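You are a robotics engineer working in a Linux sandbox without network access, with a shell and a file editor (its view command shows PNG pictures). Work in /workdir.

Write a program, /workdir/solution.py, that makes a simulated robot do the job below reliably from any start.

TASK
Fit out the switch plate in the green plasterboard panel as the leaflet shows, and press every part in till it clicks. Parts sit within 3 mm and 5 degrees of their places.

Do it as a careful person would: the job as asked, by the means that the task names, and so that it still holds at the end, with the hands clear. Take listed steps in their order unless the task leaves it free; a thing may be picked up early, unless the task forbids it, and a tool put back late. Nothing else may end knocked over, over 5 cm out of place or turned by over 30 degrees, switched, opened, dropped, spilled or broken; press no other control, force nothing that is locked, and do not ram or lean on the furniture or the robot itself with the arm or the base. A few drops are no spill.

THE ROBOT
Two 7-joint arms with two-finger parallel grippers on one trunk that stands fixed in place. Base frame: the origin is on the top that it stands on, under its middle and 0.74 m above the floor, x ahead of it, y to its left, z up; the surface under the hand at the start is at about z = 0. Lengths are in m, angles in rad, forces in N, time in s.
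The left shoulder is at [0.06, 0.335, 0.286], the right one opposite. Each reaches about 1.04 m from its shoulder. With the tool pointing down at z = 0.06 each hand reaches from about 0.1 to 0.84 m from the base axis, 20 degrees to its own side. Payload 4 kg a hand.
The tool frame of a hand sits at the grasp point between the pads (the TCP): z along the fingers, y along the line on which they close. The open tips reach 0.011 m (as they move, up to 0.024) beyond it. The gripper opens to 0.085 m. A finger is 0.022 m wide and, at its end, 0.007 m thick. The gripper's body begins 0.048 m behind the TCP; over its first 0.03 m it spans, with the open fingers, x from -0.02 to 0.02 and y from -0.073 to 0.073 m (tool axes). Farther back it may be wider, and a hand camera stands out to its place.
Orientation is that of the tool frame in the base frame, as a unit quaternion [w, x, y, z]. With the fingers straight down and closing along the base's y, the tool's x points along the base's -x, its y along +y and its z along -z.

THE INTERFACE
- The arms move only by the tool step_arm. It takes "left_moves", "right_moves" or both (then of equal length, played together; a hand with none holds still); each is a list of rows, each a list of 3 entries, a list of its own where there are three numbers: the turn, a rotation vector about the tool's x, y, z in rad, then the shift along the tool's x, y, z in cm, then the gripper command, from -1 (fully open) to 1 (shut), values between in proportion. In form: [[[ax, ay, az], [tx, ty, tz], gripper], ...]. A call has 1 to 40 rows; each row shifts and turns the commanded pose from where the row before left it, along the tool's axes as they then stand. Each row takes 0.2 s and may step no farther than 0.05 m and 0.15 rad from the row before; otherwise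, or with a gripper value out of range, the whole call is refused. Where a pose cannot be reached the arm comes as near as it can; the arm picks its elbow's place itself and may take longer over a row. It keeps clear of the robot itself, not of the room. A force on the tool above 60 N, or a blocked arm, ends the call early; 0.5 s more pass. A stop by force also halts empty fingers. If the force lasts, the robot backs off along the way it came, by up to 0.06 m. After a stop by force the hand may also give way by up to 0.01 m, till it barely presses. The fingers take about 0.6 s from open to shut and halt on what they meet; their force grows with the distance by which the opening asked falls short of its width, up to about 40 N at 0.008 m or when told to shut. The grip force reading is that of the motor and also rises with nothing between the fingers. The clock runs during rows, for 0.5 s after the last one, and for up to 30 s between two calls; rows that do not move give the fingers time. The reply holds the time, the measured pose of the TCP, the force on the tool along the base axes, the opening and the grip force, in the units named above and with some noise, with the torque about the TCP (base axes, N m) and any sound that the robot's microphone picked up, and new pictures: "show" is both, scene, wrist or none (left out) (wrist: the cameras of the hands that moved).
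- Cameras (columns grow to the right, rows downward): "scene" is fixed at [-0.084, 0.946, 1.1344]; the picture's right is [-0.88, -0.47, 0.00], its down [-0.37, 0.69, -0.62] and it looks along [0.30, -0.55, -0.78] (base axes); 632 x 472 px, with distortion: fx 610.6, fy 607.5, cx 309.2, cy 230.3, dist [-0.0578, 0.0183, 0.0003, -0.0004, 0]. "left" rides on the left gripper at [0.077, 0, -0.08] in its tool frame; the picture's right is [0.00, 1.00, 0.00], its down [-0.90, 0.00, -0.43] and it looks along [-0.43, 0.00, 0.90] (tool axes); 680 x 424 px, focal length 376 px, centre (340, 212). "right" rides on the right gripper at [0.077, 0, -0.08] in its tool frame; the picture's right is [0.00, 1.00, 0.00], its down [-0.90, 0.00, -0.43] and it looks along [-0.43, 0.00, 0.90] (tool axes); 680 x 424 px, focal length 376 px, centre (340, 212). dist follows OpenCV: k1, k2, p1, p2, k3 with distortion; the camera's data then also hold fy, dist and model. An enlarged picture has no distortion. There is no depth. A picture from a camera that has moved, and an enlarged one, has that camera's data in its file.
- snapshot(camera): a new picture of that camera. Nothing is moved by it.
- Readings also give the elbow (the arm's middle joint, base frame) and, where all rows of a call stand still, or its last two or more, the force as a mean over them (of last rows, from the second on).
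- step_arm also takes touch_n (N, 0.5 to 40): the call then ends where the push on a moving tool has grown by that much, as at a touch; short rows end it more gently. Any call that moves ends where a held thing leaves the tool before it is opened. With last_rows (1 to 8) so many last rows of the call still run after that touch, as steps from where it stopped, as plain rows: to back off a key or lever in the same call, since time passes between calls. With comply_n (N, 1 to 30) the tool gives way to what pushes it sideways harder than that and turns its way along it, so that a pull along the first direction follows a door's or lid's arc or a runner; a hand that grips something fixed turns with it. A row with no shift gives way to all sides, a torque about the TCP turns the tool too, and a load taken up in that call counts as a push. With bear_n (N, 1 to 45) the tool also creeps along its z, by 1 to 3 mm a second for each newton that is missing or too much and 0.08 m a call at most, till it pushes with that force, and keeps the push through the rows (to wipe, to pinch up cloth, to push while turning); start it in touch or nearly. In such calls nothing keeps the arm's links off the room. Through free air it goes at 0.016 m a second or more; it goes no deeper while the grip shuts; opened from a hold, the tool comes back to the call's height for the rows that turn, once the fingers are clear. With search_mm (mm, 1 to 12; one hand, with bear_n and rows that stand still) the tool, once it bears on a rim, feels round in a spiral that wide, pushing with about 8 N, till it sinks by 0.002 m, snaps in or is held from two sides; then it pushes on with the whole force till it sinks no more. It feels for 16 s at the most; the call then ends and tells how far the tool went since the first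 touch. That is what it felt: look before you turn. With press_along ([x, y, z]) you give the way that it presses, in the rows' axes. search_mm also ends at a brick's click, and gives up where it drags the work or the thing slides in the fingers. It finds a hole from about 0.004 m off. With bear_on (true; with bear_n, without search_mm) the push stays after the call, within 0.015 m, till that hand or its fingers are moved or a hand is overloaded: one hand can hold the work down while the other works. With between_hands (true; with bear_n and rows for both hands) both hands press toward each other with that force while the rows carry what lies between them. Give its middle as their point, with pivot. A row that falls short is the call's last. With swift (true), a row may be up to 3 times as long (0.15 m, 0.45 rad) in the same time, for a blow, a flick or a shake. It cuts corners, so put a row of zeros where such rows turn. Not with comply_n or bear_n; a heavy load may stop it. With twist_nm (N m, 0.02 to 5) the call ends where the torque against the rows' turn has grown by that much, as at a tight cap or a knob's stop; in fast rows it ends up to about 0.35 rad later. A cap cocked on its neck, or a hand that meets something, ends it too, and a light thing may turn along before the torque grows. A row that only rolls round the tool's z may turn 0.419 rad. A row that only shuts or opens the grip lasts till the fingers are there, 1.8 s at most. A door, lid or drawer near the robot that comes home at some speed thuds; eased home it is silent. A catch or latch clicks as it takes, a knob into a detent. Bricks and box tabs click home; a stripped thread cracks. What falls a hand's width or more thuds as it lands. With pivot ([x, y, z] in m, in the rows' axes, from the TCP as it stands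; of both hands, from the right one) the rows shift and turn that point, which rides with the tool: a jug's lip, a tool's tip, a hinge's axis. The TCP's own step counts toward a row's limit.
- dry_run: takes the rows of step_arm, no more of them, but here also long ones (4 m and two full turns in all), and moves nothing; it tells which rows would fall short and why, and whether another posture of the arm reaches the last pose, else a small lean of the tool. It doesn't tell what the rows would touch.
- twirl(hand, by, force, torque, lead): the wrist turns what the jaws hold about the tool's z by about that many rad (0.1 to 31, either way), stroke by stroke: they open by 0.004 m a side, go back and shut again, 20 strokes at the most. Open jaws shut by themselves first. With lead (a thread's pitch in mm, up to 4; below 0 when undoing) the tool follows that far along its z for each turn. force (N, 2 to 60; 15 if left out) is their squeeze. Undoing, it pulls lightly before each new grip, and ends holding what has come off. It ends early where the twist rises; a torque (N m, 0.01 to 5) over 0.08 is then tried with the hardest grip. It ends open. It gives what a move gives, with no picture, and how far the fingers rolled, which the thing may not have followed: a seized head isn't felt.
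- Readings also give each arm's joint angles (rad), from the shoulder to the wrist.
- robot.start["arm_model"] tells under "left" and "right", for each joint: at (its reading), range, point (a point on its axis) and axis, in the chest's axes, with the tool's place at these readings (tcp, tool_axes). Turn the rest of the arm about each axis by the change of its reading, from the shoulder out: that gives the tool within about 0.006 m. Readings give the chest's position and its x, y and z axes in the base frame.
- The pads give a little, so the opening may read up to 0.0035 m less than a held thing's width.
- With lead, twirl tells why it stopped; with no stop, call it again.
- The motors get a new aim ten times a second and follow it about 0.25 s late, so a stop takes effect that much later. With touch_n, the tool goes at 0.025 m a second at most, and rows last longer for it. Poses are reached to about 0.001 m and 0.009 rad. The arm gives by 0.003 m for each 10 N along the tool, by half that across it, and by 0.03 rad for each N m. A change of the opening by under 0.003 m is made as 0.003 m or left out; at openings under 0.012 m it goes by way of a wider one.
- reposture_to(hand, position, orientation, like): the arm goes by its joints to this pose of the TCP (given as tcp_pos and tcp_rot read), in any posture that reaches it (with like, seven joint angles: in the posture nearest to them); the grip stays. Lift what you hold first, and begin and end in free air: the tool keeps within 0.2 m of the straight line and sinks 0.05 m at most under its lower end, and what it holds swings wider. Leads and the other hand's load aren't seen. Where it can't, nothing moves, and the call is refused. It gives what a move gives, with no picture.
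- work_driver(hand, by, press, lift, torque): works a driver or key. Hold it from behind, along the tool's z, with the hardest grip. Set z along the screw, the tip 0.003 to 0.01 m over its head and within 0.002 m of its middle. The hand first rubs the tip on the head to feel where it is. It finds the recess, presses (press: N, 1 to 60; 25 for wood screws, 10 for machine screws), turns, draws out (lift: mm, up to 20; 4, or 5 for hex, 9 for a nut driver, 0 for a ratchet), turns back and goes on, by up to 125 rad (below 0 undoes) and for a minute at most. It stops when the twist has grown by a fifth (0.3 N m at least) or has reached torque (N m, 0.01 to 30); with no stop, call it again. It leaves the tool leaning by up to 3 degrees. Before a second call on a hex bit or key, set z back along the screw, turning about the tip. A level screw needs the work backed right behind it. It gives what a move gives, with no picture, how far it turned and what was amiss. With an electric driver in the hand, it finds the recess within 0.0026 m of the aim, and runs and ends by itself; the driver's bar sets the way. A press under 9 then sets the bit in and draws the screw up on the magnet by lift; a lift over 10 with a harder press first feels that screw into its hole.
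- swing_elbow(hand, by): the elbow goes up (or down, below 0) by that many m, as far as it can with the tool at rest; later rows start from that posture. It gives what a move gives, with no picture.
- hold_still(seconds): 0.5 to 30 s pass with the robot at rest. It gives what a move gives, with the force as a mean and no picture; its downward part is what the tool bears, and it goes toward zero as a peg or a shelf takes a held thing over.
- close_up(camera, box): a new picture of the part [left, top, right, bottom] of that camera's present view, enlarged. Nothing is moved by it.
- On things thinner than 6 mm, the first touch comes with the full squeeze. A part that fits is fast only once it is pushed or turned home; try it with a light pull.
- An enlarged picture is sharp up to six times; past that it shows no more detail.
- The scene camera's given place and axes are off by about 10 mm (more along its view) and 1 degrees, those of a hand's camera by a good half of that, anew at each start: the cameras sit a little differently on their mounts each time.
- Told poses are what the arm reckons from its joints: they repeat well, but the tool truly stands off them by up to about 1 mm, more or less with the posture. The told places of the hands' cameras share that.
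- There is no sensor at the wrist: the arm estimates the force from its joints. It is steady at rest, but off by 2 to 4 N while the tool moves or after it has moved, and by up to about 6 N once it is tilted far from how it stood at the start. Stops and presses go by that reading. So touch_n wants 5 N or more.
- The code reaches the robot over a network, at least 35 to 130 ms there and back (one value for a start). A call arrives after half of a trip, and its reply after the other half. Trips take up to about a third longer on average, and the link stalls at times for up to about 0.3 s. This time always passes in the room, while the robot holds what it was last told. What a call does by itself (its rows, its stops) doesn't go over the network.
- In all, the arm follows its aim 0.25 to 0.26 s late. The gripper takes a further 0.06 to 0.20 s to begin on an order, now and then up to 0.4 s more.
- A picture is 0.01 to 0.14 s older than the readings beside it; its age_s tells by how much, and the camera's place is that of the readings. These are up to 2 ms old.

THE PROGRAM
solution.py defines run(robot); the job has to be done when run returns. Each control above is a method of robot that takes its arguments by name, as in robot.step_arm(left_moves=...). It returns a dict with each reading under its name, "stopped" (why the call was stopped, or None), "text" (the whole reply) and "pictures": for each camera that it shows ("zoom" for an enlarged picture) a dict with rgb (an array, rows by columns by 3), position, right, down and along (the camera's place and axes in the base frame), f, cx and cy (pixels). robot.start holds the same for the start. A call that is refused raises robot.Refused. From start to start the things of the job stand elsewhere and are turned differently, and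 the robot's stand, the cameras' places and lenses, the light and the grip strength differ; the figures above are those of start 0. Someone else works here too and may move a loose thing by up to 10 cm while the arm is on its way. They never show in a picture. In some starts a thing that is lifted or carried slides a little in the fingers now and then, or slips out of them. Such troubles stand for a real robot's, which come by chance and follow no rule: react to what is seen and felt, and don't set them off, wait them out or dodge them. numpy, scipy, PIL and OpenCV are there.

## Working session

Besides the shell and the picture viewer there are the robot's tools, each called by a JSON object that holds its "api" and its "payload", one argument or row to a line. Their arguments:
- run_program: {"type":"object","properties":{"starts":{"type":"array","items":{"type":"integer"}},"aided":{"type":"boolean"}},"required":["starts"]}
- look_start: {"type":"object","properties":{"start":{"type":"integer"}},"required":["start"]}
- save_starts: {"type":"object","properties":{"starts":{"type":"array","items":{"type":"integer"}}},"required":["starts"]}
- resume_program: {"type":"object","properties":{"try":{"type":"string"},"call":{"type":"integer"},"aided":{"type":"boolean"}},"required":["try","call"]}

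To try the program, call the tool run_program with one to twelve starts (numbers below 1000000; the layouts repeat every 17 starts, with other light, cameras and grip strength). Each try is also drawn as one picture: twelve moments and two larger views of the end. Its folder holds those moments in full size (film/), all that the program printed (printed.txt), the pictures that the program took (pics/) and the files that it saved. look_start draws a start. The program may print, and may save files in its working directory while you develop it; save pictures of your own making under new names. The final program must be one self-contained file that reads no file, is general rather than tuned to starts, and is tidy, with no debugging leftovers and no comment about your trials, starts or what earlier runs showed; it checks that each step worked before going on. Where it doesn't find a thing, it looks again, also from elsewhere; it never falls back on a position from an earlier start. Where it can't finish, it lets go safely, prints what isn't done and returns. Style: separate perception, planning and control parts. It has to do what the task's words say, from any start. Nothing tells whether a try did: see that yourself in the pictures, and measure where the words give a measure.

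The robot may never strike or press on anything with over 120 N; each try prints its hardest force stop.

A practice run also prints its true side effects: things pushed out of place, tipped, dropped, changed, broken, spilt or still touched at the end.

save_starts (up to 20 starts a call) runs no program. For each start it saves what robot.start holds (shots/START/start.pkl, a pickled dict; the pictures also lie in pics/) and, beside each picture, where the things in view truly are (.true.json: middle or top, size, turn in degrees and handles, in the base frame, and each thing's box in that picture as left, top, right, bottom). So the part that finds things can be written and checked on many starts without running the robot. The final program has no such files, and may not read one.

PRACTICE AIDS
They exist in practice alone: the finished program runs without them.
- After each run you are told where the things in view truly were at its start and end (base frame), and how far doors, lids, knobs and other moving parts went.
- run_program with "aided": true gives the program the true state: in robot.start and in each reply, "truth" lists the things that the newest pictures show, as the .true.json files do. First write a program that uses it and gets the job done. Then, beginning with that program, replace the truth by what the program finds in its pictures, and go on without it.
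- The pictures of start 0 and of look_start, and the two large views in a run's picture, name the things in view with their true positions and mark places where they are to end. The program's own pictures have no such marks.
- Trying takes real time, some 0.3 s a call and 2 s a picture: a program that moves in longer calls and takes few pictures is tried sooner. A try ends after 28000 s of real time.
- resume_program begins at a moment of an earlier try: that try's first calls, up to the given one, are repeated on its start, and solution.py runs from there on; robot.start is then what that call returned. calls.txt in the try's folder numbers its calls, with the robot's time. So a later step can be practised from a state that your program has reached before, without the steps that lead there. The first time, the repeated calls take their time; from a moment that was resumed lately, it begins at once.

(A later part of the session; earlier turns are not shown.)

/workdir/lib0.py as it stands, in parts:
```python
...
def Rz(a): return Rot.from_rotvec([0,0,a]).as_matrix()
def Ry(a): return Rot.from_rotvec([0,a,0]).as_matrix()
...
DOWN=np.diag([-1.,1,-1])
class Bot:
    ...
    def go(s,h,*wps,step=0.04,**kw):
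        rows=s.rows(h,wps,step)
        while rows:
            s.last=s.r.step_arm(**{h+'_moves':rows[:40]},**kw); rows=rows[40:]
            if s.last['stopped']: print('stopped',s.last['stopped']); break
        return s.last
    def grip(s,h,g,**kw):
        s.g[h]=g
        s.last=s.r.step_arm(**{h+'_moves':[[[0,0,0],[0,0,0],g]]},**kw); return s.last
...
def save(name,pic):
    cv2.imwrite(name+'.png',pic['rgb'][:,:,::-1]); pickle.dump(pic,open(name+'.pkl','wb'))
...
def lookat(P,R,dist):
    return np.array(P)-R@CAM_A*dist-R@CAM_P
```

{"api": "run_program", "payload": {
  "starts": [3],
  "aided": true
}}

```text
start 3: the program ran to its end; ended at 31 s after 48 calls; force stops 0; side effects: none; picture: runs/004_start3/film.png
truly, at the start (base frame, m): plasterboard panel middle [0.385, -0.054, 0.03], turned -93.0 degrees; support frame middle [0.42, 0.345, 0.015], turned 0.0 degrees; socket module middle [0.284, 0.237, 0.03], turned 168.0 degrees; switch module middle [0.38, 0.272, 0.02], turned -45.0 degrees; rocker middle [0.316, -0.437, 0.014], turned -69.0 degrees; switch module middle [0.45, 0.163, 0.02], turned -72.0 degrees; rocker middle [0.235, -0.347, 0.009], turned 128.0 degrees; aerial module middle [0.473, 0.245, 0.02], turned 30.0 degrees; data module middle [0.541, 0.127, 0.014], turned -72.0 degrees; dimmer module middle [0.552, 0.266, 0.034], turned 110.0 degrees; round hole cover middle [0.385, -0.285, 0.014], turned -90.0 degrees; square hole cover middle [0.446, -0.337, 0.014], turned 82.0 degrees; dimmer cover middle [0.31, -0.347, 0.014], turned -159.0 degrees; front frame middle [0.515, -0.466, 0.014], turned -176.0 degrees; dimmer knob middle [0.486, -0.276, 0.017], turned -66.0 degrees; dust stopper middle [0.505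, -0.347, 0.023], turned -90.0 degrees
truly, at the end (base frame, m): plasterboard panel middle [0.385, -0.054, 0.03], turned -93.0 degrees; support frame middle [0.42, 0.345, 0.015], turned 0.0 degrees; socket module middle [0.284, 0.237, 0.03], turned 168.0 degrees; switch module middle [0.38, 0.272, 0.02], turned -45.0 degrees; rocker middle [0.316, -0.437, 0.014], turned -69.0 degrees; switch module middle [0.45, 0.163, 0.02], turned -72.0 degrees; rocker middle [0.235, -0.347, 0.009], turned 128.0 degrees; aerial module middle [0.473, 0.245, 0.02], turned 30.0 degrees; data module middle [0.541, 0.127, 0.014], turned -72.0 degrees; dimmer module middle [0.552, 0.266, 0.034], turned 110.0 degrees; round hole cover middle [0.385, -0.285, 0.014], turned -90.0 degrees; square hole cover middle [0.446, -0.337, 0.014], turned 82.0 degrees; dimmer cover middle [0.31, -0.347, 0.014], turned -159.0 degrees; front frame middle [0.515, -0.466, 0.014], turned -176.0 degrees; dimmer knob middle [0.486, -0.276, 0.017], turned -66.0 degrees; dust stopper middle [0.505, -0.347, 0.023], turned -90.0 degrees
[{'name': 'plasterboard panel', 'centre': [0.385, -0.054, 0.03], 'size': [0.33, 0.17, 0.06], 'yaw': -93.0, 'tilt': 0, 'foot_top_z': [0.0, 0.06]}, {'name': 'support frame', 'centre': [0.42, 0.345, 0.015], 'size': [0.286, 0.06, 0.011], 'yaw': 0.0, 'tilt': 0, 'foot_top_z': [0.009, 0.02]}, {'name': 'socket module', 'centre': [0.284, 0.237, 0.03], 'size': [0.045, 0.045, 0.041], 'yaw': 168.0, 'tilt': 0, 'foot_top_z': [0.009, 0.05]}, {'name': 'switch module', 'centre': [0.38, 0.272, 0.02], 'size': [0.022, 0.045, 0.036], 'yaw': -45.0, 'tilt': 86, 'foot_top_z': [0.007, 0.032]}, {'name': 'rocker', 'centre': [0.316, -0.437, 0.014], 'size': [0.022, 0.045, 0.009], 'yaw': -69.0, 'tilt': 0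, 'foot_top_z': [0.009, 0.018]}, {'name': 'switch module', 'centre': [0.45, 0.163, 0.02], 'size': [0.022, 0.045, 0.036], 'yaw': -72.0, 'tilt': 86, 'foot_top_z': [0.007, 0.032]}, {'name': 'rocker', 'centre': [0.235, -0.347, 0.009], 'size': [0.022, 0.045, 0.009], 'yaw': 128.0, 'tilt': 25, 'foot_top_z': [0.0, 0.017]}, {'name': 'aerial module', 'centre': [0.473, 0.245, 0.02], 'size': [0.022, 0.045, 0.042], 'yaw': 30.0, 'tilt': 86, 'foot_top_z': [0.007, 0.032]}, {'name': 'data module', 'centre': [0.541, 0.127, 0.014], 'size': [0.022, 0.045, 0.041], 'yaw': -72.0, 'tilt': 111, 'foot_top_z': [-0.003, 0.032]}, {'name': 'dimmer module', 'centre': [0.552, 0.266, 0.034], 'size': [0.045, 0.045, 0.05], 'yaw': 110.0, 'tilt': 0, 'foot_top_z': [0.009, 0.059]}, {'name': 'round hole cover', 'centre': [0.385, -0.285, 0.014], 'size': [0.022, 0.045, 0.009], 'yaw': -90.0, 'tilt': 0, 'foot_top_z': [0.009, 0.018]}, {'name': 'square hole cover', 'centre': [0.446, -0.337, 0.014], 'size': [0.022, 0.045, 0.009], 'yaw': 82.0, 'tilt': 0, 'foot_top_z': [0.009, 0.018]}, {'name': 'dimmer cover', 'centre': [0.31, -0.347, 0.014], 'size': [0.045, 0.045, 0.009], 'yaw': -159.0, 'tilt': 0, 'foot_top_z': [0.009, 0.018]}, {'name': 'front frame', 'centre': [0.515, -0.466, 0.014], 'size': [0.296, 0.08, 0.013], 'yaw': -176.0, 'tilt': 6, 'foot_top_z': [0.0, 0.027]}, {'name': 'dimmer knob', 'centre': [0.486, -0.276, 0.017], 'size': [0.03, 0.03, 0.016], 'yaw': -66.0, 'tilt': 0, 'foot_top_z': [0.009, 0.025]}, {'name': 'dust stopper', 'centre': [0.505, -0.347, 0.023], 'size': [0.037, 0.037, 0.027], 'yaw': -90.0, 'tilt': 0, 'foot_top_z': [0.009, 0.036]}]
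```

View /workdir/v/sc.jpg

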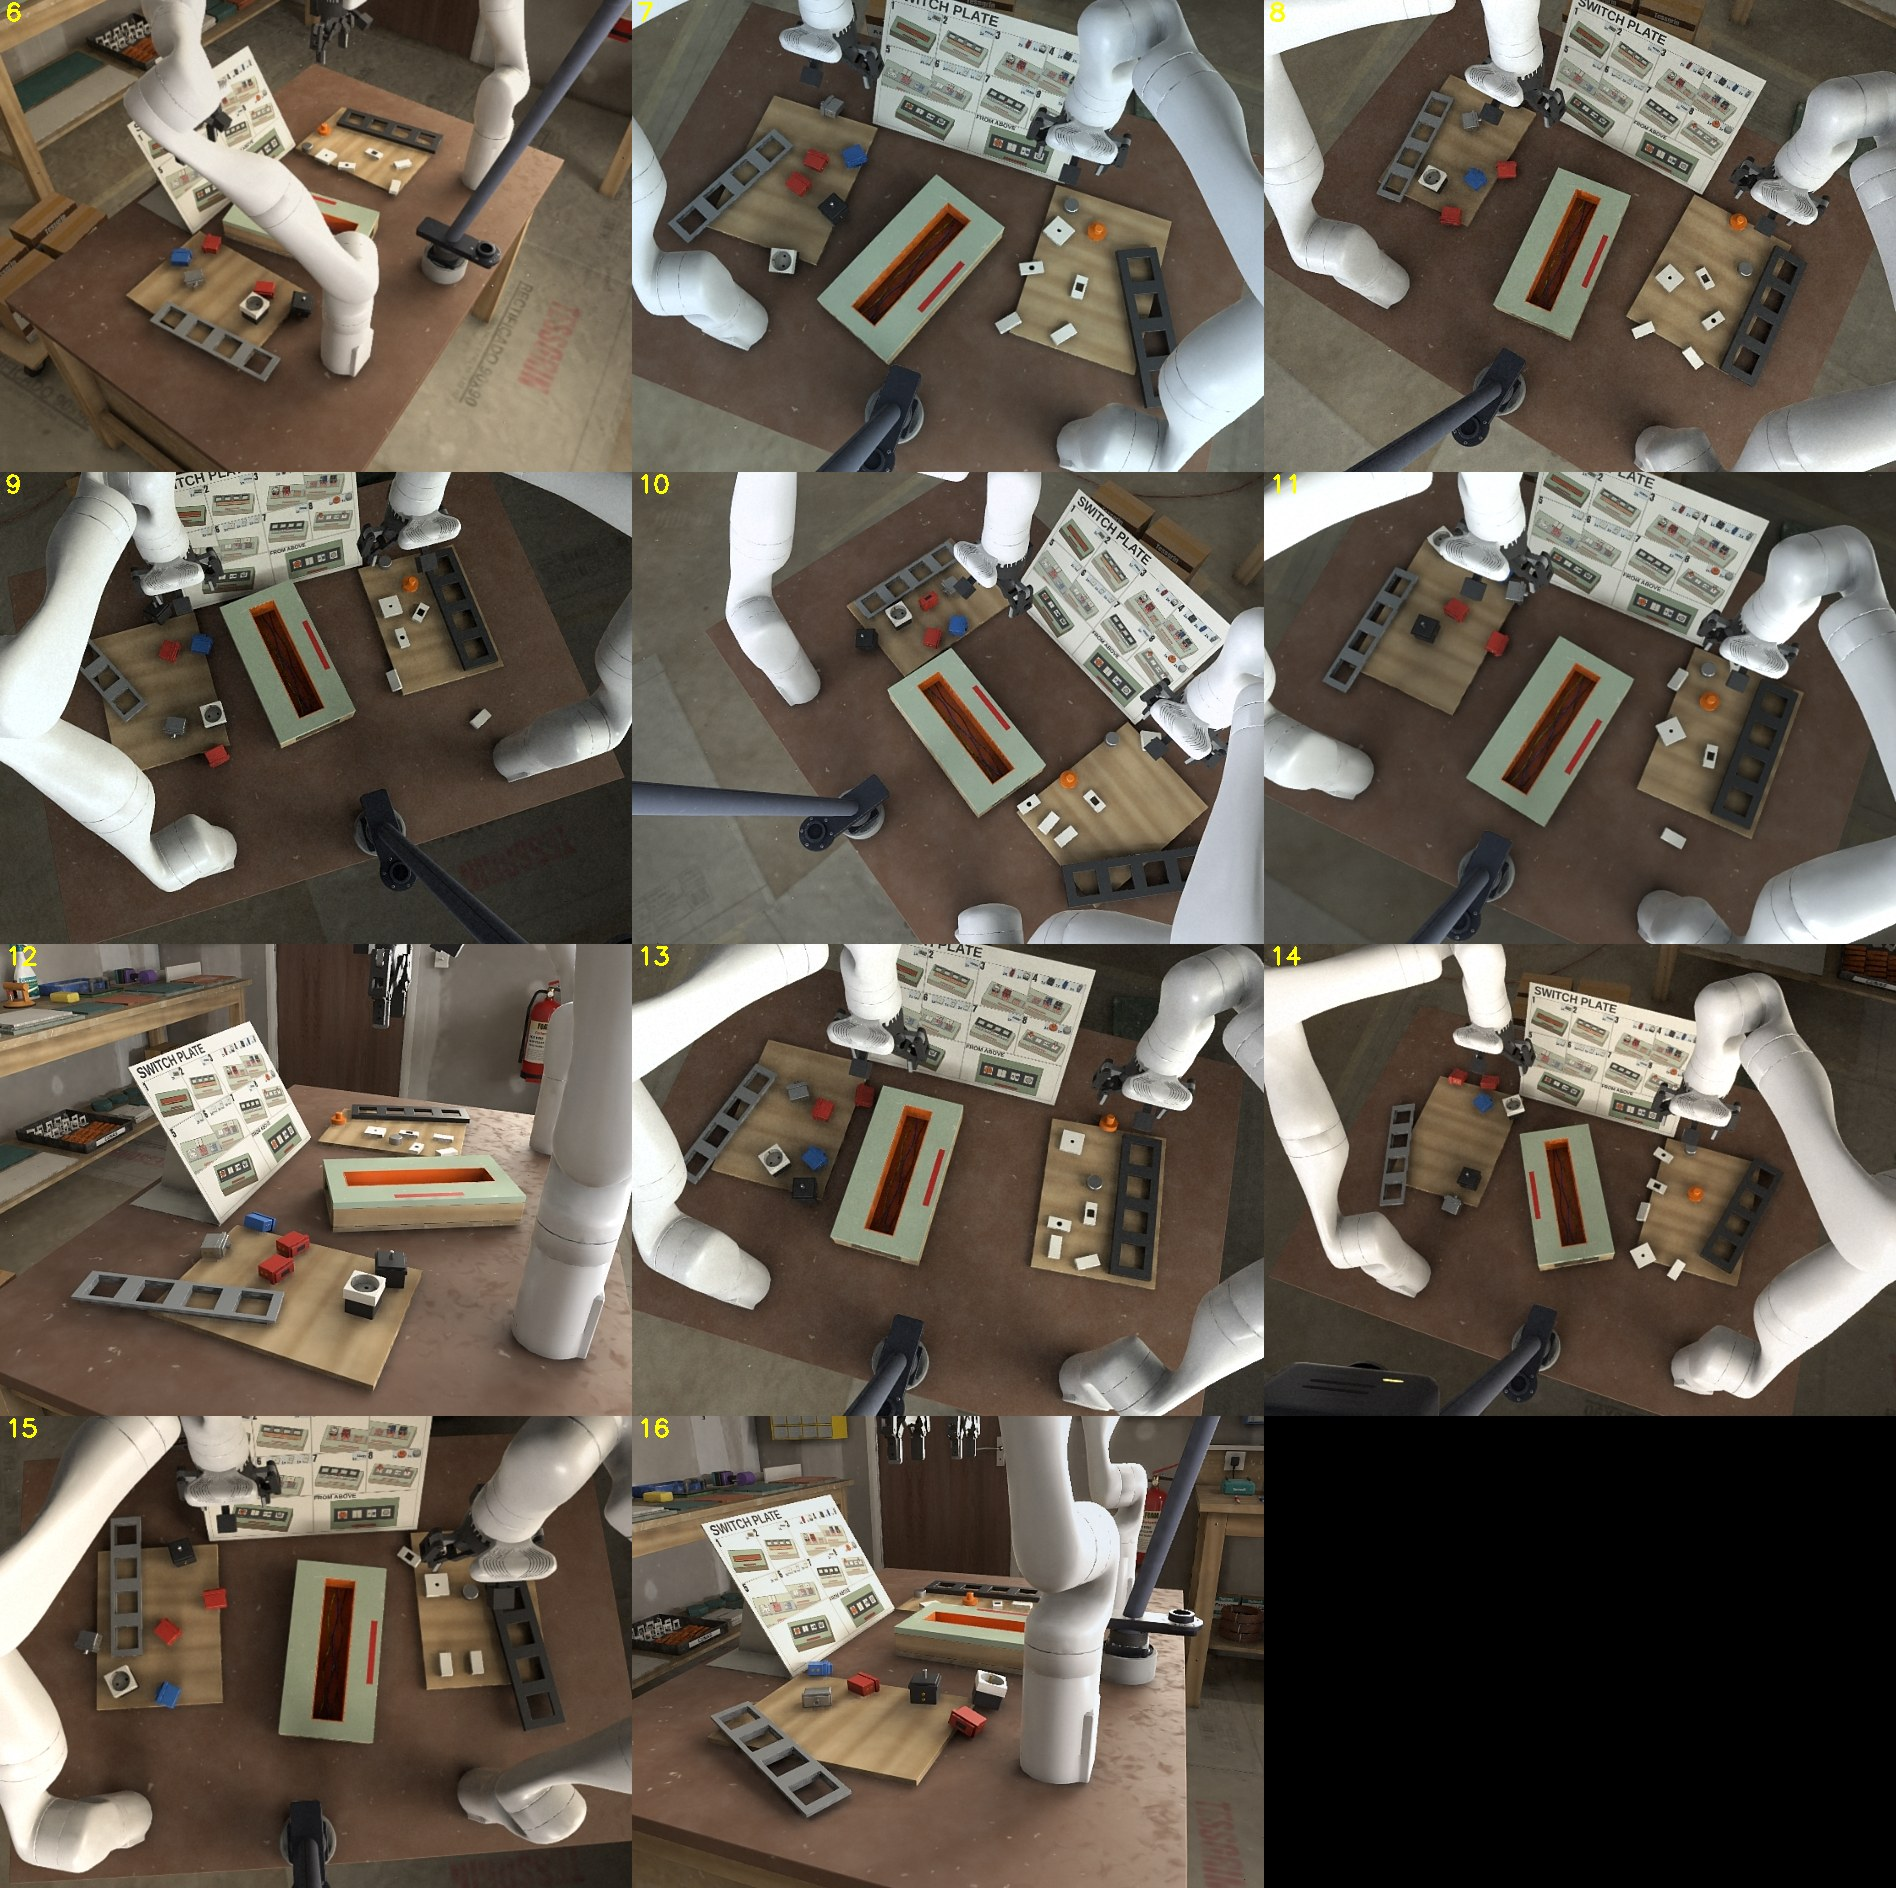

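```bash
cd /workdir; ls runs/004_start3/*.png; python3 -c "
import cv2,numpy as np,json,pickle,glob
S=6; can=np.zeros((int(424*S),int(680*S),3),np.uint8)
for f in sorted(glob.glob('runs/004_start3/leaf_??.pkl')):
    j=pickle.load(open(f,'rb')); im=j['rgb'][:,:,::-1].copy()
    s=j['f']/375.7
    M=np.array([[S/s,0,340*S-j['cx']*S/s],[0,S/s,212*S-j['cy']*S/s]])
    w=cv2.warpAffine(im,M,can.shape[1::-1]); m=cv2.warpAffine(np.ones(im.shape[:2],np.float32),M,can.shape[1::-1])>0.99
    can[m]=w[m]
can=can[80*6:345*6,160*6:543*6]
cv2.imwrite('v/leaf.jpg',can[::-1,::-1],[1,92])
fs=[f for f in sorted(glob.glob('runs/004_start3/*.png')) if 'leaf' not in f and 'film' not in f]
m=[cv2.imread(f) for f in fs if 'module' in f]
cv2.imwrite('v/mods.jpg',np.vstack([np.hstack(m[:3]),np.hstack(m[3:])]),[1,92])
m=[cv2.imread(f) for f in fs if 'module' not in f]; m.append(m[0]*0)
cv2.imwrite('v/covs.jpg',np.vstack([np.hstack(m[:3]),np.hstack(m[3:6]),np.hstack(m[6:9])]),[1,92])
"
```

```text
runs/004_start3/aerial_module7.png
runs/004_start3/data_module8.png
runs/004_start3/dimmer_cover12.png
runs/004_start3/dimmer_knob14.png
runs/004_start3/dimmer_module9.png
runs/004_start3/dust_stopper15.png
runs/004_start3/film.png
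runs/004_start3/front_frame13.png
runs/004_start3/leaf_00.png
runs/004_start3/leaf_01.png
runs/004_start3/leaf_02.png
runs/004_start3/leaf_03.png
runs/004_start3/leaf_10.png
runs/004_start3/leaf_11.png
runs/004_start3/leaf_12.png
runs/004_start3/leaf_13.png
runs/004_start3/leaf_20.png
runs/004_start3/leaf_21.png
runs/004_start3/leaf_22.png
runs/004_start3/leaf_23.png
runs/004_start3/leaf_30.png
runs/004_start3/leaf_31.png
runs/004_start3/leaf_32.png
runs/004_start3/leaf_33.png
runs/004_start3/leaf_all.png
runs/004_start3/rocker4.png
runs/004_start3/rocker6.png
runs/004_start3/round_hole_cover10.png
runs/004_start3/socket_module2.png
runs/004_start3/square_hole_cover11.png
runs/004_start3/switch_module3.png
runs/004_start3/switch_module5.png
```

View /workdir/v/leaf.jpg

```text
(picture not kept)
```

View /workdir/v/mods.jpg

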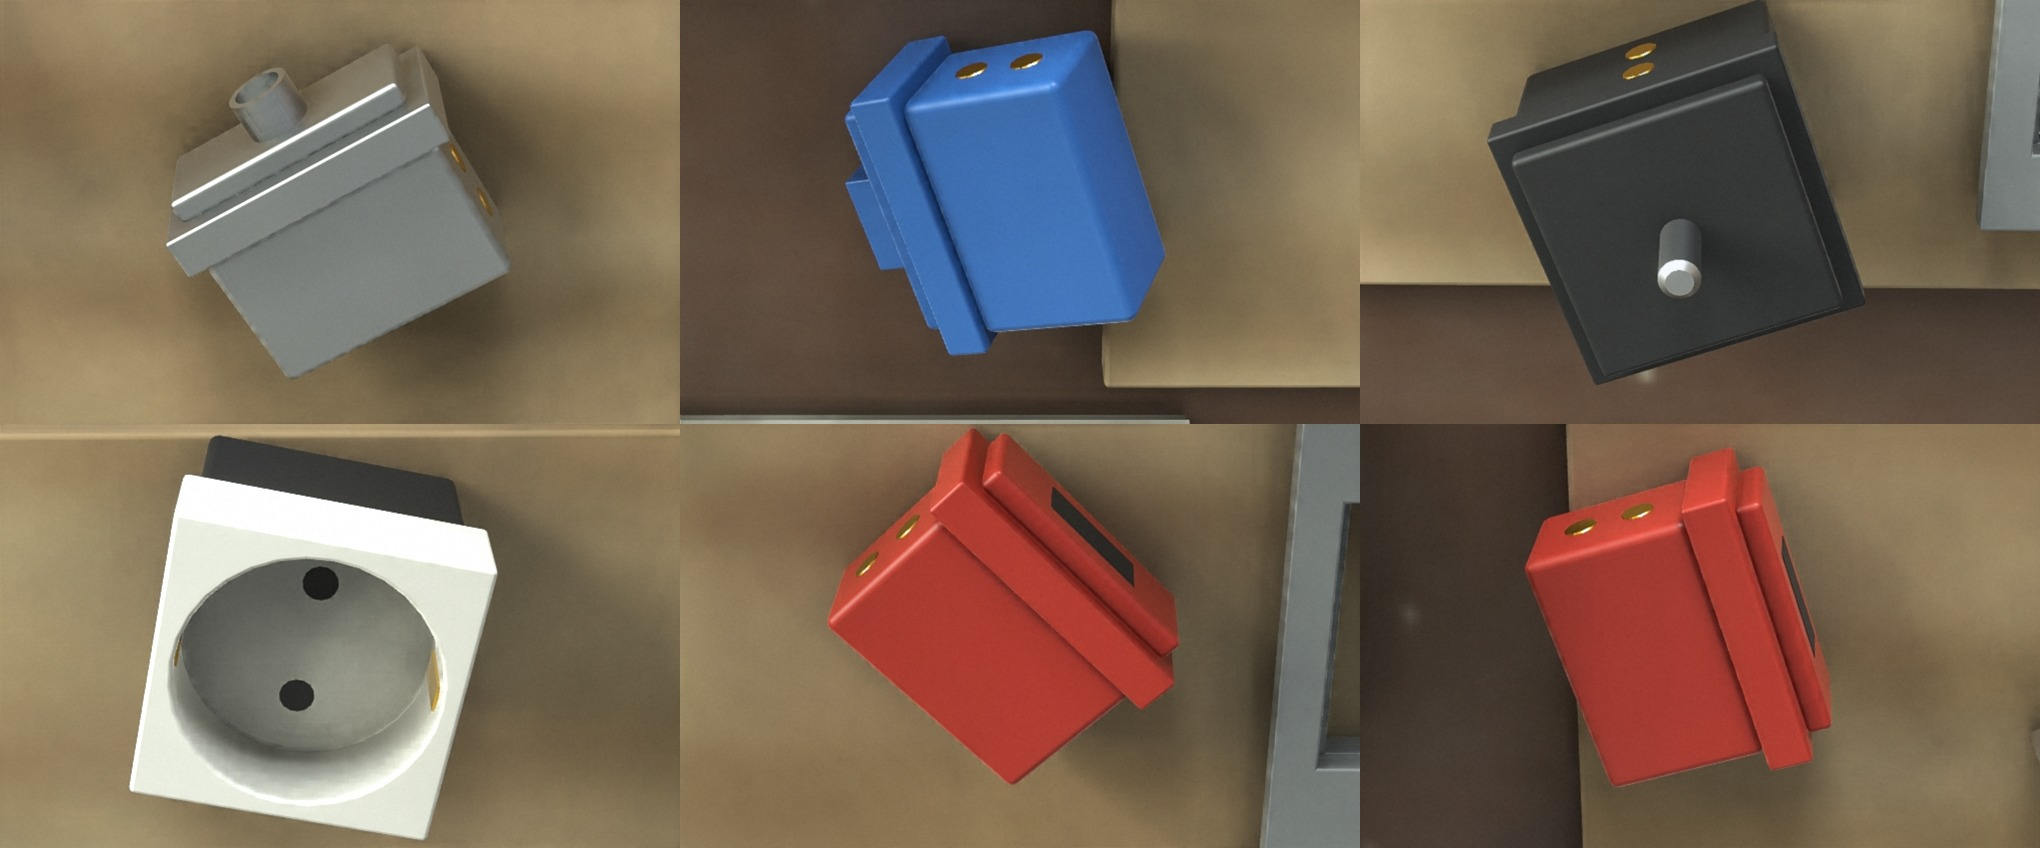

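View /workdir/v/covs.jpg

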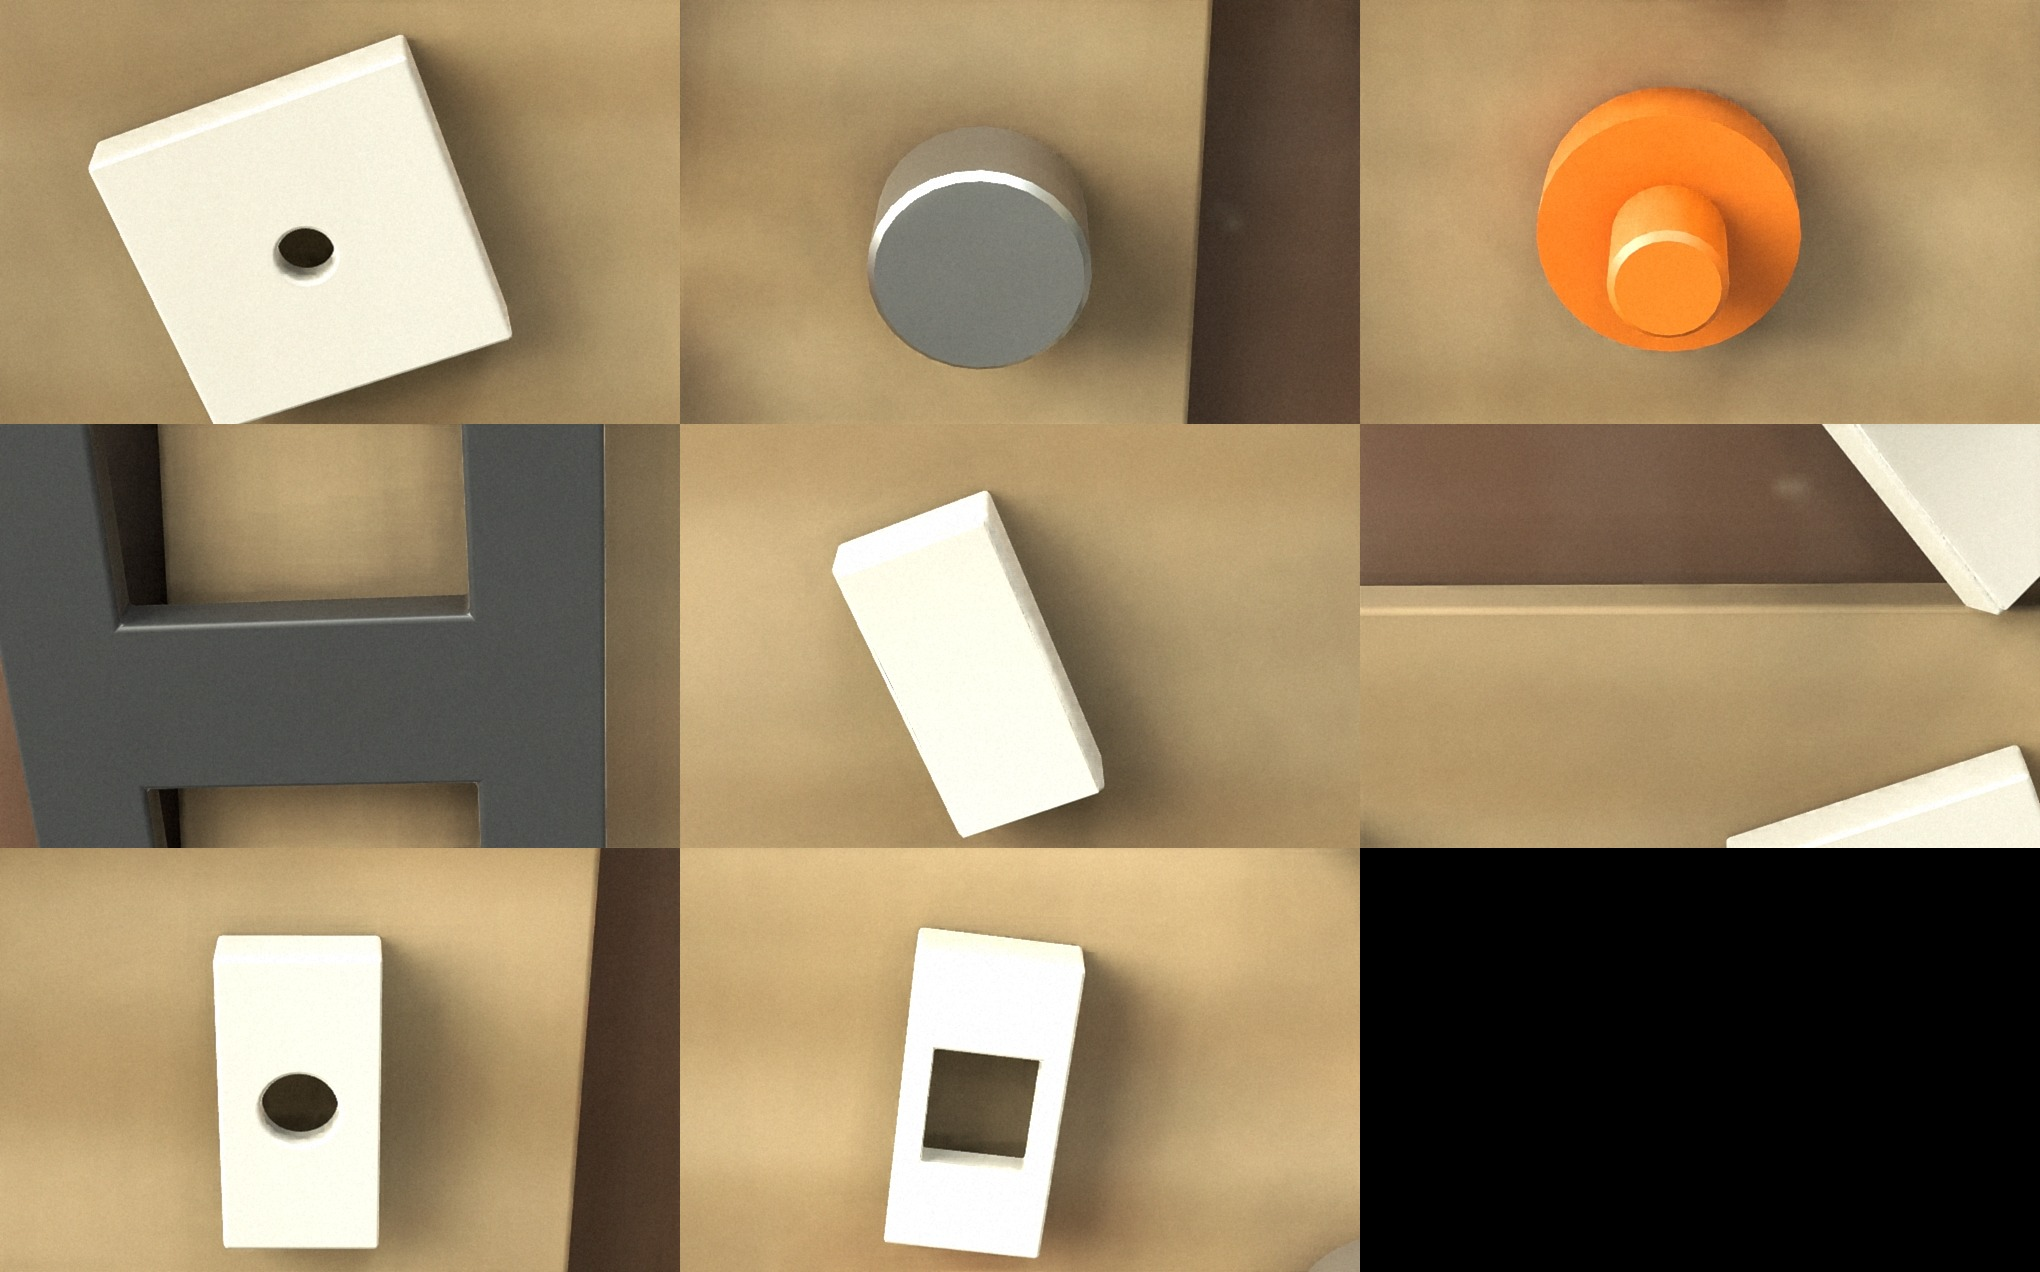

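```bash
cd /workdir; cat > solution.py <<'EOF'
import sys,os,time; sys.path.insert(0,'/workdir')
from lib0 import *
def run(robot):
    b=Bot(robot)
    t0=time.time()
    b.go('right',([0.35,-0.4,0.35],DOWN))
    r=robot.dry_run(left_moves=[[[0,0,0],[0,0,10],-1],[[0,0,-3],[0,0,0],-1],[[0,0,-3],[0,0,0],-1],[[0,0,0],[-80,0,0],-1]])
    print(r)
    r=robot.dry_run(left_moves=[[[0,0,0],[0,0,10],-1],[[0,0,3],[0,0,0],-1]])
    print(r)
    r=robot.dry_run(left_moves=[[[0,0,0],[0,0,10],-1]])
    print(r)
    print('t',time.time()-t0)
    b.go('left',([0.2,0.12,0.2],DOWN),([0.2,0.12,0.05],DOWN))
    for g in [-1,-0.8,-0.6,-0.4,-0.2,0,0.2,0.4,0.6,0.8,1]:
        r=b.grip('left',g,show='wrist'); save(f'fing{g}',r['pictures']['left'])
        r=b.go('left',([0.2,0.12,0.0],DOWN),step=0.002,touch_n=6)
        print(g,r['left_opening'],r['left_tcp_pos'],r['left_ft_force'],r['stopped'],r['time_s'])
        if g==-1: print(r)
        r=robot.hold_still(seconds=0.5);b.last=r
        print('   ',r['left_opening'],r['left_tcp_pos'],r['left_ft_force'])
        b.go('left',([0.2,0.12,0.032],DOWN))
    print('t',time.time()-t0)
    b.grip('left',-1)
    b.go('left',([0.2,0.12,0.25],DOWN))
    c=np.array([0.385,-0.054,0.06])
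    k=0
    for yaw,tilt,d in [(0,0,0.36),(0,0.45,0.33),(-0.8,0.45,0.4),(-1.57,0.45,0.45),(-1.57,0.1,0.42),(-2.3,0.45,0.42),(-3.1,0.5,0.36),(-1.57,0.45,0.45),(0,0.3,0.36),(0.6,0.45,0.4)]:
        R=Rz(yaw)@Ry(tilt)@DOWN
        r=b.go('left',(lookat(c,R,d),R),show='wrist')
        save(f'panel{k}',r['pictures']['left']); pickle.dump({a:v for a,v in r.items() if a!='pictures'},open(f'panel{k}_r.pkl','wb'));k+=1
        print(yaw,tilt,np.round(lookat(c,R,d),4),r['left_tcp_pos'],r['left_joint angles'],r['text'].split('\n')[-4:-3])
    print('t',time.time()-t0)
EOF
```

```text
(no output)
```

{"api": "run_program", "payload": {
  "starts": [3],
  "aided": true
}}

```text
start 3: the program ran to its end; ended at 80 s after 61 calls; force stops 0; side effects: none; picture: runs/005_start3/film.png
truly, at the start (base frame, m): plasterboard panel middle [0.385, -0.054, 0.03], turned -93.0 degrees; support frame middle [0.42, 0.345, 0.015], turned 0.0 degrees; socket module middle [0.284, 0.237, 0.03], turned 168.0 degrees; switch module middle [0.38, 0.272, 0.02], turned -45.0 degrees; rocker middle [0.316, -0.437, 0.014], turned -69.0 degrees; switch module middle [0.45, 0.163, 0.02], turned -72.0 degrees; rocker middle [0.235, -0.347, 0.009], turned 128.0 degrees; aerial module middle [0.473, 0.245, 0.02], turned 30.0 degrees; data module middle [0.541, 0.127, 0.014], turned -72.0 degrees; dimmer module middle [0.552, 0.266, 0.034], turned 110.0 degrees; round hole cover middle [0.385, -0.285, 0.014], turned -90.0 degrees; square hole cover middle [0.446, -0.337, 0.014], turned 82.0 degrees; dimmer cover middle [0.31, -0.347, 0.014], turned -159.0 degrees; front frame middle [0.515, -0.466, 0.014], turned -176.0 degrees; dimmer knob middle [0.486, -0.276, 0.017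], turned -66.0 degrees; dust stopper middle [0.505, -0.347, 0.023], turned -90.0 degrees
truly, at the end (base frame, m): plasterboard panel middle [0.385, -0.054, 0.03], turned -93.0 degrees; support frame middle [0.42, 0.345, 0.015], turned 0.0 degrees; socket module middle [0.284, 0.237, 0.03], turned 168.0 degrees; switch module middle [0.38, 0.272, 0.02], turned -45.0 degrees; rocker middle [0.316, -0.437, 0.014], turned -69.0 degrees; switch module middle [0.45, 0.163, 0.02], turned -72.0 degrees; rocker middle [0.235, -0.347, 0.009], turned 128.0 degrees; aerial module middle [0.473, 0.245, 0.02], turned 30.0 degrees; data module middle [0.541, 0.127, 0.014], turned -72.0 degrees; dimmer module middle [0.552, 0.266, 0.034], turned 110.0 degrees; round hole cover middle [0.385, -0.285, 0.014], turned -90.0 degrees; square hole cover middle [0.446, -0.337, 0.014], turned 82.0 degrees; dimmer cover middle [0.31, -0.347, 0.014], turned -159.0 degrees; front frame middle [0.515, -0.466, 0.014], turned -176.0 degrees; dimmer knob middle [0.486, -0.276, 0.017], turned -66.0 degrees; dust stopper middle [0.505, -0.347, 0.023], turned -90.0 degrees
 got 51.1
    0.0172 [0.2001, 0.1204, 0.0242] [0.4, 0.2, 1.6]
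stopped stopped in row 6 (left hand): the force on the tool changed by as much as was asked; the commanded pose now lies on the row's line, as far along as the tool got
0.8 0.0088 [0.2, 0.1192, 0.0243] [-0.1, 0.3, 0.4] stopped in row 6 (left hand): the force on the tool changed by as much as was asked; the commanded pose now lies on the row's line, as far along as the tool got 55.5
    0.0088 [0.2, 0.1193, 0.0243] [-0.1, 0.3, -0.1]
stopped stopped in row 6 (left hand): the force on the tool changed by as much as was asked; the commanded pose now lies on the row's line, as far along as the tool got
1 0.0 [0.2002, 0.1199, 0.0238] [0.2, -0.4, -0.1] stopped in row 6 (left hand): the force on the tool changed by as much as was asked; the commanded pose now lies on the row's line, as far along as the tool got 60.0
    0.0 [0.2002, 0.1199, 0.0238] [0.1, -0.3, -0.5]
t 38.38585066795349
0 0 [ 0.3072 -0.054   0.305 ] [0.3084, -0.0543, 0.3052] [0.562, 0.449, -0.681, 1.393, 0.281, 1.401, 1.899] ['right_elbow: [0.1121, -0.5992, 0.6048]']
0 0.45 [ 0.4214 -0.054   0.2845] [0.4206, -0.0531, 0.2837] [0.445, 0.909, -0.672, 0.742, 0.15, 1.883, 2.199] ['right_elbow: [0.1121, -0.5992, 0.6048]']
-0.8 0.45 [ 0.4106 -0.0804  0.3545] [0.4178, -0.0597, 0.3029] [0.614, 0.923, -0.358, 0.553, 0.005, 2.053, 2.468] ['right_elbow: [0.1121, -0.5992, 0.6048]']
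-1.57 0.45 [ 0.385  -0.091   0.4045] [0.4166, -0.0599, 0.3033] [0.616, 0.922, -0.36, 0.552, 0.009, 2.056, 2.473] ['right_elbow: [0.1121, -0.5999, 0.6049]']
-1.57 0.1 [0.3849 0.0192 0.368 ] [0.3889, 0.0103, 0.3596] [0.246, 0.897, -1.653, 1.094, 0.944, 2.053, 3.063] ['right_elbow: [0.1121, -0.5999, 0.6049]']
-2.3 0.45 [ 0.3605 -0.0815  0.3745] [0.3875, 0.0086, 0.3591] [0.253, 0.895, -1.646, 1.091, 0.942, 2.054, 3.06] ['right_elbow: [0.1121, -0.599, 0.605]']
-3.1 0.5 [ 0.3359 -0.056   0.3123] [0.3862, 0.0088, 0.3576] [0.243, 0.895, -1.656, 1.11, 0.941, 2.04, 3.063] ['right_elbow: [0.1119, -0.6001, 0.605]']
-1.57 0.45 [ 0.385  -0.091   0.4045] [0.3848, 0.0075, 0.358] [0.255, 0.894, -1.648, 1.107, 0.944, 2.047, 3.061] ['right_elbow: [0.1119, -0.599, 0.6049]']
0 0.3 [ 0.3831 -0.054   0.3171] [0.3839, -0.0541, 0.3167] [0.332, 0.876, -1.19, 0.935, 0.515, 1.829, 1.89] ['right_elbow: [0.1119, -0.599, 0.6049]']
0.6 0.45 [ 0.4153 -0.0333  0.3545] [0.4154, -0.0327, 0.3548] [0.11, 0.817, -1.187, 0.969, 0.302, 1.705, 1.482] ['right_elbow: [0.1119, -0.5999, 0.6049]']
t 51.509284257888794
```

```bash
cd /workdir; cut -c1-1500 runs/005_start3/printed.txt | grep -v '^stopped' | sed 's/stopped in row.*got//' | head -40; python3 -c "
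import cv2,numpy as np
m=[cv2.imread(f'runs/005_start3/{f}.png') for f in ['fing-1','fing0','fing1','panel0','panel1','panel4']]
cv2.imwrite('v/a.jpg',np.vstack([np.hstack(m[:3]),np.hstack(m[3:])]),[1,90])"
```

```text
{'stopped': None, 'text': 'left hand would fall short: row 4 (row 4: joint 7 at its end (1 is at the shoulder); short by 0.567 m and 0.0 rad; no clear posture reaches the last pose from here)', 'left hand would fall short': 'row 4 (row 4: joint 7 at its end (1 is at the shoulder); short by 0.567 m and 0.0 rad; no clear posture reaches the last pose from here)', 'truth': [{'name': 'plasterboard panel', 'centre': [0.385, -0.054, 0.03], 'size': [0.33, 0.17, 0.06], 'yaw': -93.0, 'tilt': 0, 'foot_top_z': [0.0, 0.06]}, {'name': 'support frame', 'centre': [0.42, 0.345, 0.015], 'size': [0.286, 0.06, 0.011], 'yaw': 0.0, 'tilt': 0, 'foot_top_z': [0.009, 0.02]}, {'name': 'socket module', 'centre': [0.284, 0.237, 0.03], 'size': [0.045, 0.045, 0.041], 'yaw': 168.0, 'tilt': 0, 'foot_top_z': [0.009, 0.05]}, {'name': 'switch module', 'centre': [0.38, 0.272, 0.02], 'size': [0.022, 0.045, 0.036], 'yaw': -45.0, 'tilt': 86, 'foot_top_z': [0.007, 0.032]}, {'name': 'rocker', 'centre': [0.316, -0.437, 0.014], 'size': [0.022, 0.045, 0.009], 'yaw': -69.0, 'tilt': 0, 'foot_top_z': [0.009, 0.018]}, {'name': 'switch module', 'centre': [0.45, 0.163, 0.02], 'size': [0.022, 0.045, 0.036], 'yaw': -72.0, 'tilt': 86, 'foot_top_z': [0.007, 0.032]}, {'name': 'rocker', 'centre': [0.235, -0.347, 0.009], 'size': [0.022, 0.045, 0.009], 'yaw': 128.0, 'tilt': 25, 'foot_top_z': [0.0, 0.017]}, {'name': 'aerial module', 'centre': [0.473, 0.245, 0.02], 'size': [0.022, 0.045, 0.042], 'yaw': 30.0, 'tilt': 86, 'foot_top_z':
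{'stopped': None, 'text': 'left hand would fall short: row 2 (row 2: joint 6, 7 at its end (1 is at the shoulder); short by 0.001 m and 1.431 rad; another posture of the arm reaches the last pose)', 'left hand would fall short': 'row 2 (row 2: joint 6, 7 at its end (1 is at the shoulder); short by 0.001 m and 1.431 rad; another posture of the arm reaches the last pose)', 'truth': [{'name': 'plasterboard panel', 'centre': [0.385, -0.054, 0.03], 'size': [0.33, 0.17, 0.06], 'yaw': -93.0, 'tilt': 0, 'foot_top_z': [0.0, 0.06]}, {'name': 'support frame', 'centre': [0.42, 0.345, 0.015], 'size': [0.286, 0.06, 0.011], 'yaw': 0.0, 'tilt': 0, 'foot_top_z': [0.009, 0.02]}, {'name': 'socket module', 'centre': [0.284, 0.237, 0.03], 'size': [0.045, 0.045, 0.041], 'yaw': 168.0, 'tilt': 0, 'foot_top_z': [0.009, 0.05]}, {'name': 'switch module', 'centre': [0.38, 0.272, 0.02], 'size': [0.022, 0.045, 0.036], 'yaw': -45.0, 'tilt': 86, 'foot_top_z': [0.007, 0.032]}, {'name': 'rocker', 'centre': [0.316, -0.437, 0.014], 'size': [0.022, 0.045, 0.009], 'yaw': -69.0, 'tilt': 0, 'foot_top_z': [0.009, 0.018]}, {'name': 'switch module', 'centre': [0.45, 0.163, 0.02], 'size': [0.022, 0.045, 0.036], 'yaw': -72.0, 'tilt': 86, 'foot_top_z': [0.007, 0.032]}, {'name': 'rocker', 'centre': [0.235, -0.347, 0.009], 'size': [0.022, 0.045, 0.009], 'yaw': 128.0, 'tilt': 25, 'foot_top_z': [0.0, 0.017]}, {'name': 'aerial module', 'centre': [0.473, 0.245, 0.02], 'size': [0.022, 0.045, 0.042], 'yaw': 30.0, 'tilt': 86, 'fo
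{'stopped': None, 'text': 'every row is in reach', 'every row is in reach': '', 'truth': [{'name': 'plasterboard panel', 'centre': [0.385, -0.054, 0.03], 'size': [0.33, 0.17, 0.06], 'yaw': -93.0, 'tilt': 0, 'foot_top_z': [0.0, 0.06]}, {'name': 'support frame', 'centre': [0.42, 0.345, 0.015], 'size': [0.286, 0.06, 0.011], 'yaw': 0.0, 'tilt': 0, 'foot_top_z': [0.009, 0.02]}, {'name': 'socket module', 'centre': [0.284, 0.237, 0.03], 'size': [0.045, 0.045, 0.041], 'yaw': 168.0, 'tilt': 0, 'foot_top_z': [0.009, 0.05]}, {'name': 'switch module', 'centre': [0.38, 0.272, 0.02], 'size': [0.022, 0.045, 0.036], 'yaw': -45.0, 'tilt': 86, 'foot_top_z': [0.007, 0.032]}, {'name': 'rocker', 'centre': [0.316, -0.437, 0.014], 'size': [0.022, 0.045, 0.009], 'yaw': -69.0, 'tilt': 0, 'foot_top_z': [0.009, 0.018]}, {'name': 'switch module', 'centre': [0.45, 0.163, 0.02], 'size': [0.022, 0.045, 0.036], 'yaw': -72.0, 'tilt': 86, 'foot_top_z': [0.007, 0.032]}, {'name': 'rocker', 'centre': [0.235, -0.347, 0.009], 'size': [0.022, 0.045, 0.009], 'yaw': 128.0, 'tilt': 25, 'foot_top_z': [0.0, 0.017]}, {'name': 'aerial module', 'centre': [0.473, 0.245, 0.02], 'size': [0.022, 0.045, 0.042], 'yaw': 30.0, 'tilt': 86, 'foot_top_z': [0.007, 0.032]}, {'name': 'data module', 'centre': [0.541, 0.127, 0.014], 'size': [0.022, 0.045, 0.041], 'yaw': -72.0, 'tilt': 111, 'foot_top_z': [-0.003, 0.032]}, {'name': 'dimmer module', 'centre': [0.552, 0.266, 0.034], 'size': [0.045, 0.045, 0.05], 'yaw': 110.0, 'tilt': 0, 'foot
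t 1.64162278175354
-1 0.0852 [0.2005, 0.1198, 0.0108] [-1.0, 0.1, 1.3]  11.5
{'stopped': "", 'time_s': 11.5, 'left_tcp_pos': [0.2005, 0.1198, 0.0108], 'left_tcp_rot': [0.0, 0.0, 1.0, 0.0], 'left_ft_force': [-1.0, 0.1, 1.3], 'left_moment': [0.02, 0.01, 0.02], 'left_opening': 0.0852, 'left_grip_force': 0.0, 'left_joint angles': [0.925, 0.599, -0.07, 2.491, 0.625, 0.068, 1.536], 'left_elbow': [0.207, 0.144, 0.6339], 'right_tcp_pos': [0.3496, -0.4003, 0.3494], 
    0.0852 [0.2005, 0.1198, 0.0108] [-1.1, 0.1, 1.0]
-0.8 0.0764 [0.1997, 0.1191, 0.0142] [-0.1, -1.2, 1.0]  17.2
    0.0764 [0.1997, 0.1191, 0.0142] [-0.4, -1.1, 0.7]
-0.6 0.0684 [0.1999, 0.1205, 0.0168] [-0.1, -1.0, 0.1]  22.8
    0.0684 [0.1999, 0.1205, 0.0168] [-0.1, -1.0, -0.1]
-0.4 0.0592 [0.2001, 0.1196, 0.0191] [-0.4, 0.5, 0.4]  27.9
    0.0592 [0.2001, 0.1194, 0.0191] [-0.6, 0.3, -0.1]
-0.2 0.0512 [0.1998, 0.1199, 0.0207] [-2.3, -0.2, 1.3]  32.7
    0.0512 [0.1999, 0.12, 0.0208] [-2.1, -0.2, 1.1]
0 0.0424 [0.2, 0.1199, 0.0223] [-0.3, 0.1, -0.6]  37.4
    0.0424 [0.2001, 0.1199, 0.0223] [-0.1, 0.3, -0.8]
0.2 0.0344 [0.1996, 0.1196, 0.0232] [0.0, 0.3, 0.9]  42.1
    0.0344 [0.1997, 0.1197, 0.0232] [0.0, 0.2, 0.6]
0.4 0.0252 [0.2001, 0.1201, 0.0239] [1.1, 0.5, 0.4]  46.6
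    0.0252 [0.2001, 0.1201, 0.0239] [1.0, 0.6, -0.1]
0.6 0.0172 [0.2001, 0.1204, 0.0242] [0.2, 0.1, 1.8]  51.1
    0.0172 [0.2001, 0.1204, 0.0242] [0.4, 0.2, 1.6]
0.8 0.0088 [0.2, 0.1192, 0.0243] [-0.1, 0.3, 0.4]  55.5
    0.0088 [0.2, 0.1193, 0.0243] [-0.1, 0.3, -0.1]
1 0.0 [0.2002, 0.1199, 0.0238] [0.2, -0.4, -0.1]  60.0
    0.0 [0.2002, 0.1199, 0.0238] [0.1, -0.3, -0.5]
t 38.38585066795349
0 0 [ 0.3072 -0.054   0.305 ] [0.3084, -0.0543, 0.3052] [0.562, 0.449, -0.681, 1.393, 0.281, 1.401, 1.899] ['right_elbow: [0.1121, -0.5992, 0.6048]']
0 0.45 [ 0.4214 -0.054   0.2845] [0.4206, -0.0531, 0.2837] [0.445, 0.909, -0.672, 0.742, 0.15, 1.883, 2.199] ['right_elbow: [0.1121, -0.5992, 0.6048]']
-0.8 0.45 [ 0.4106 -0.0804  0.3545] [0.4178, -0.0597, 0.3029] [0.614, 0.923, -0.358, 0.553, 0.005, 2.053, 2.468] ['right_elbow: [0.1121, -0.5992, 0.6048]']
-1.57 0.45 [ 0.385  -0.091   0.4045] [0.4166, -0.0599, 0.3033] [0.616, 0.922, -0.36, 0.552, 0.009, 2.056, 2.473] ['right_elbow: [0.1121, -0.5999, 0.6049]']
-1.57 0.1 [0.3849 0.0192 0.368 ] [0.3889, 0.0103, 0.3596] [0.246, 0.897, -1.653, 1.094, 0.944, 2.053, 3.063] ['right_elbow: [0.1121, -0.5999, 0.6049]']
-2.3 0.45 [ 0.3605 -0.0815  0.3745] [0.3875, 0.0086, 0.3591] [0.253, 0.895, -1.646, 1.091, 0.942, 2.054, 3.06] ['right_elbow: [0.1121, -0.599, 0.605]']
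-3.1 0.5 [ 0.3359 -0.056   0.3123] [0.3862, 0.0088, 0.3576] [0.243, 0.895, -1.656, 1.11, 0.941, 2.04, 3.063] ['right_elbow: [0.1119, -0.6001, 0.605]']
-1.57 0.45 [ 0.385  -0.091   0.4045] [0.3848, 0.0075, 0.358] [0.255, 0.894, -1.648, 1.107, 0.944, 2.047, 3.061] ['right_elbow: [0.1119, -0.599, 0.6049]']
0 0.3 [ 0.3831 -0.054   0.3171] [0.3839, -0.0541, 0.3167] [0.332, 0.876, -1.19, 0.935, 0.515, 1.829, 1.89] ['right_elbow: [0.1119, -0.599, 0.6049]']
0.6 0.45 [ 0.4153 -0.0333  0.3545] [0.4154, -0.0327, 0.3548] [0.11, 0.817, -1.187, 0.969, 0.302, 1.705, 1.482] ['right_elbow: [0.1119, -0.5999, 0.6049]']
t 51.509284257888794
```

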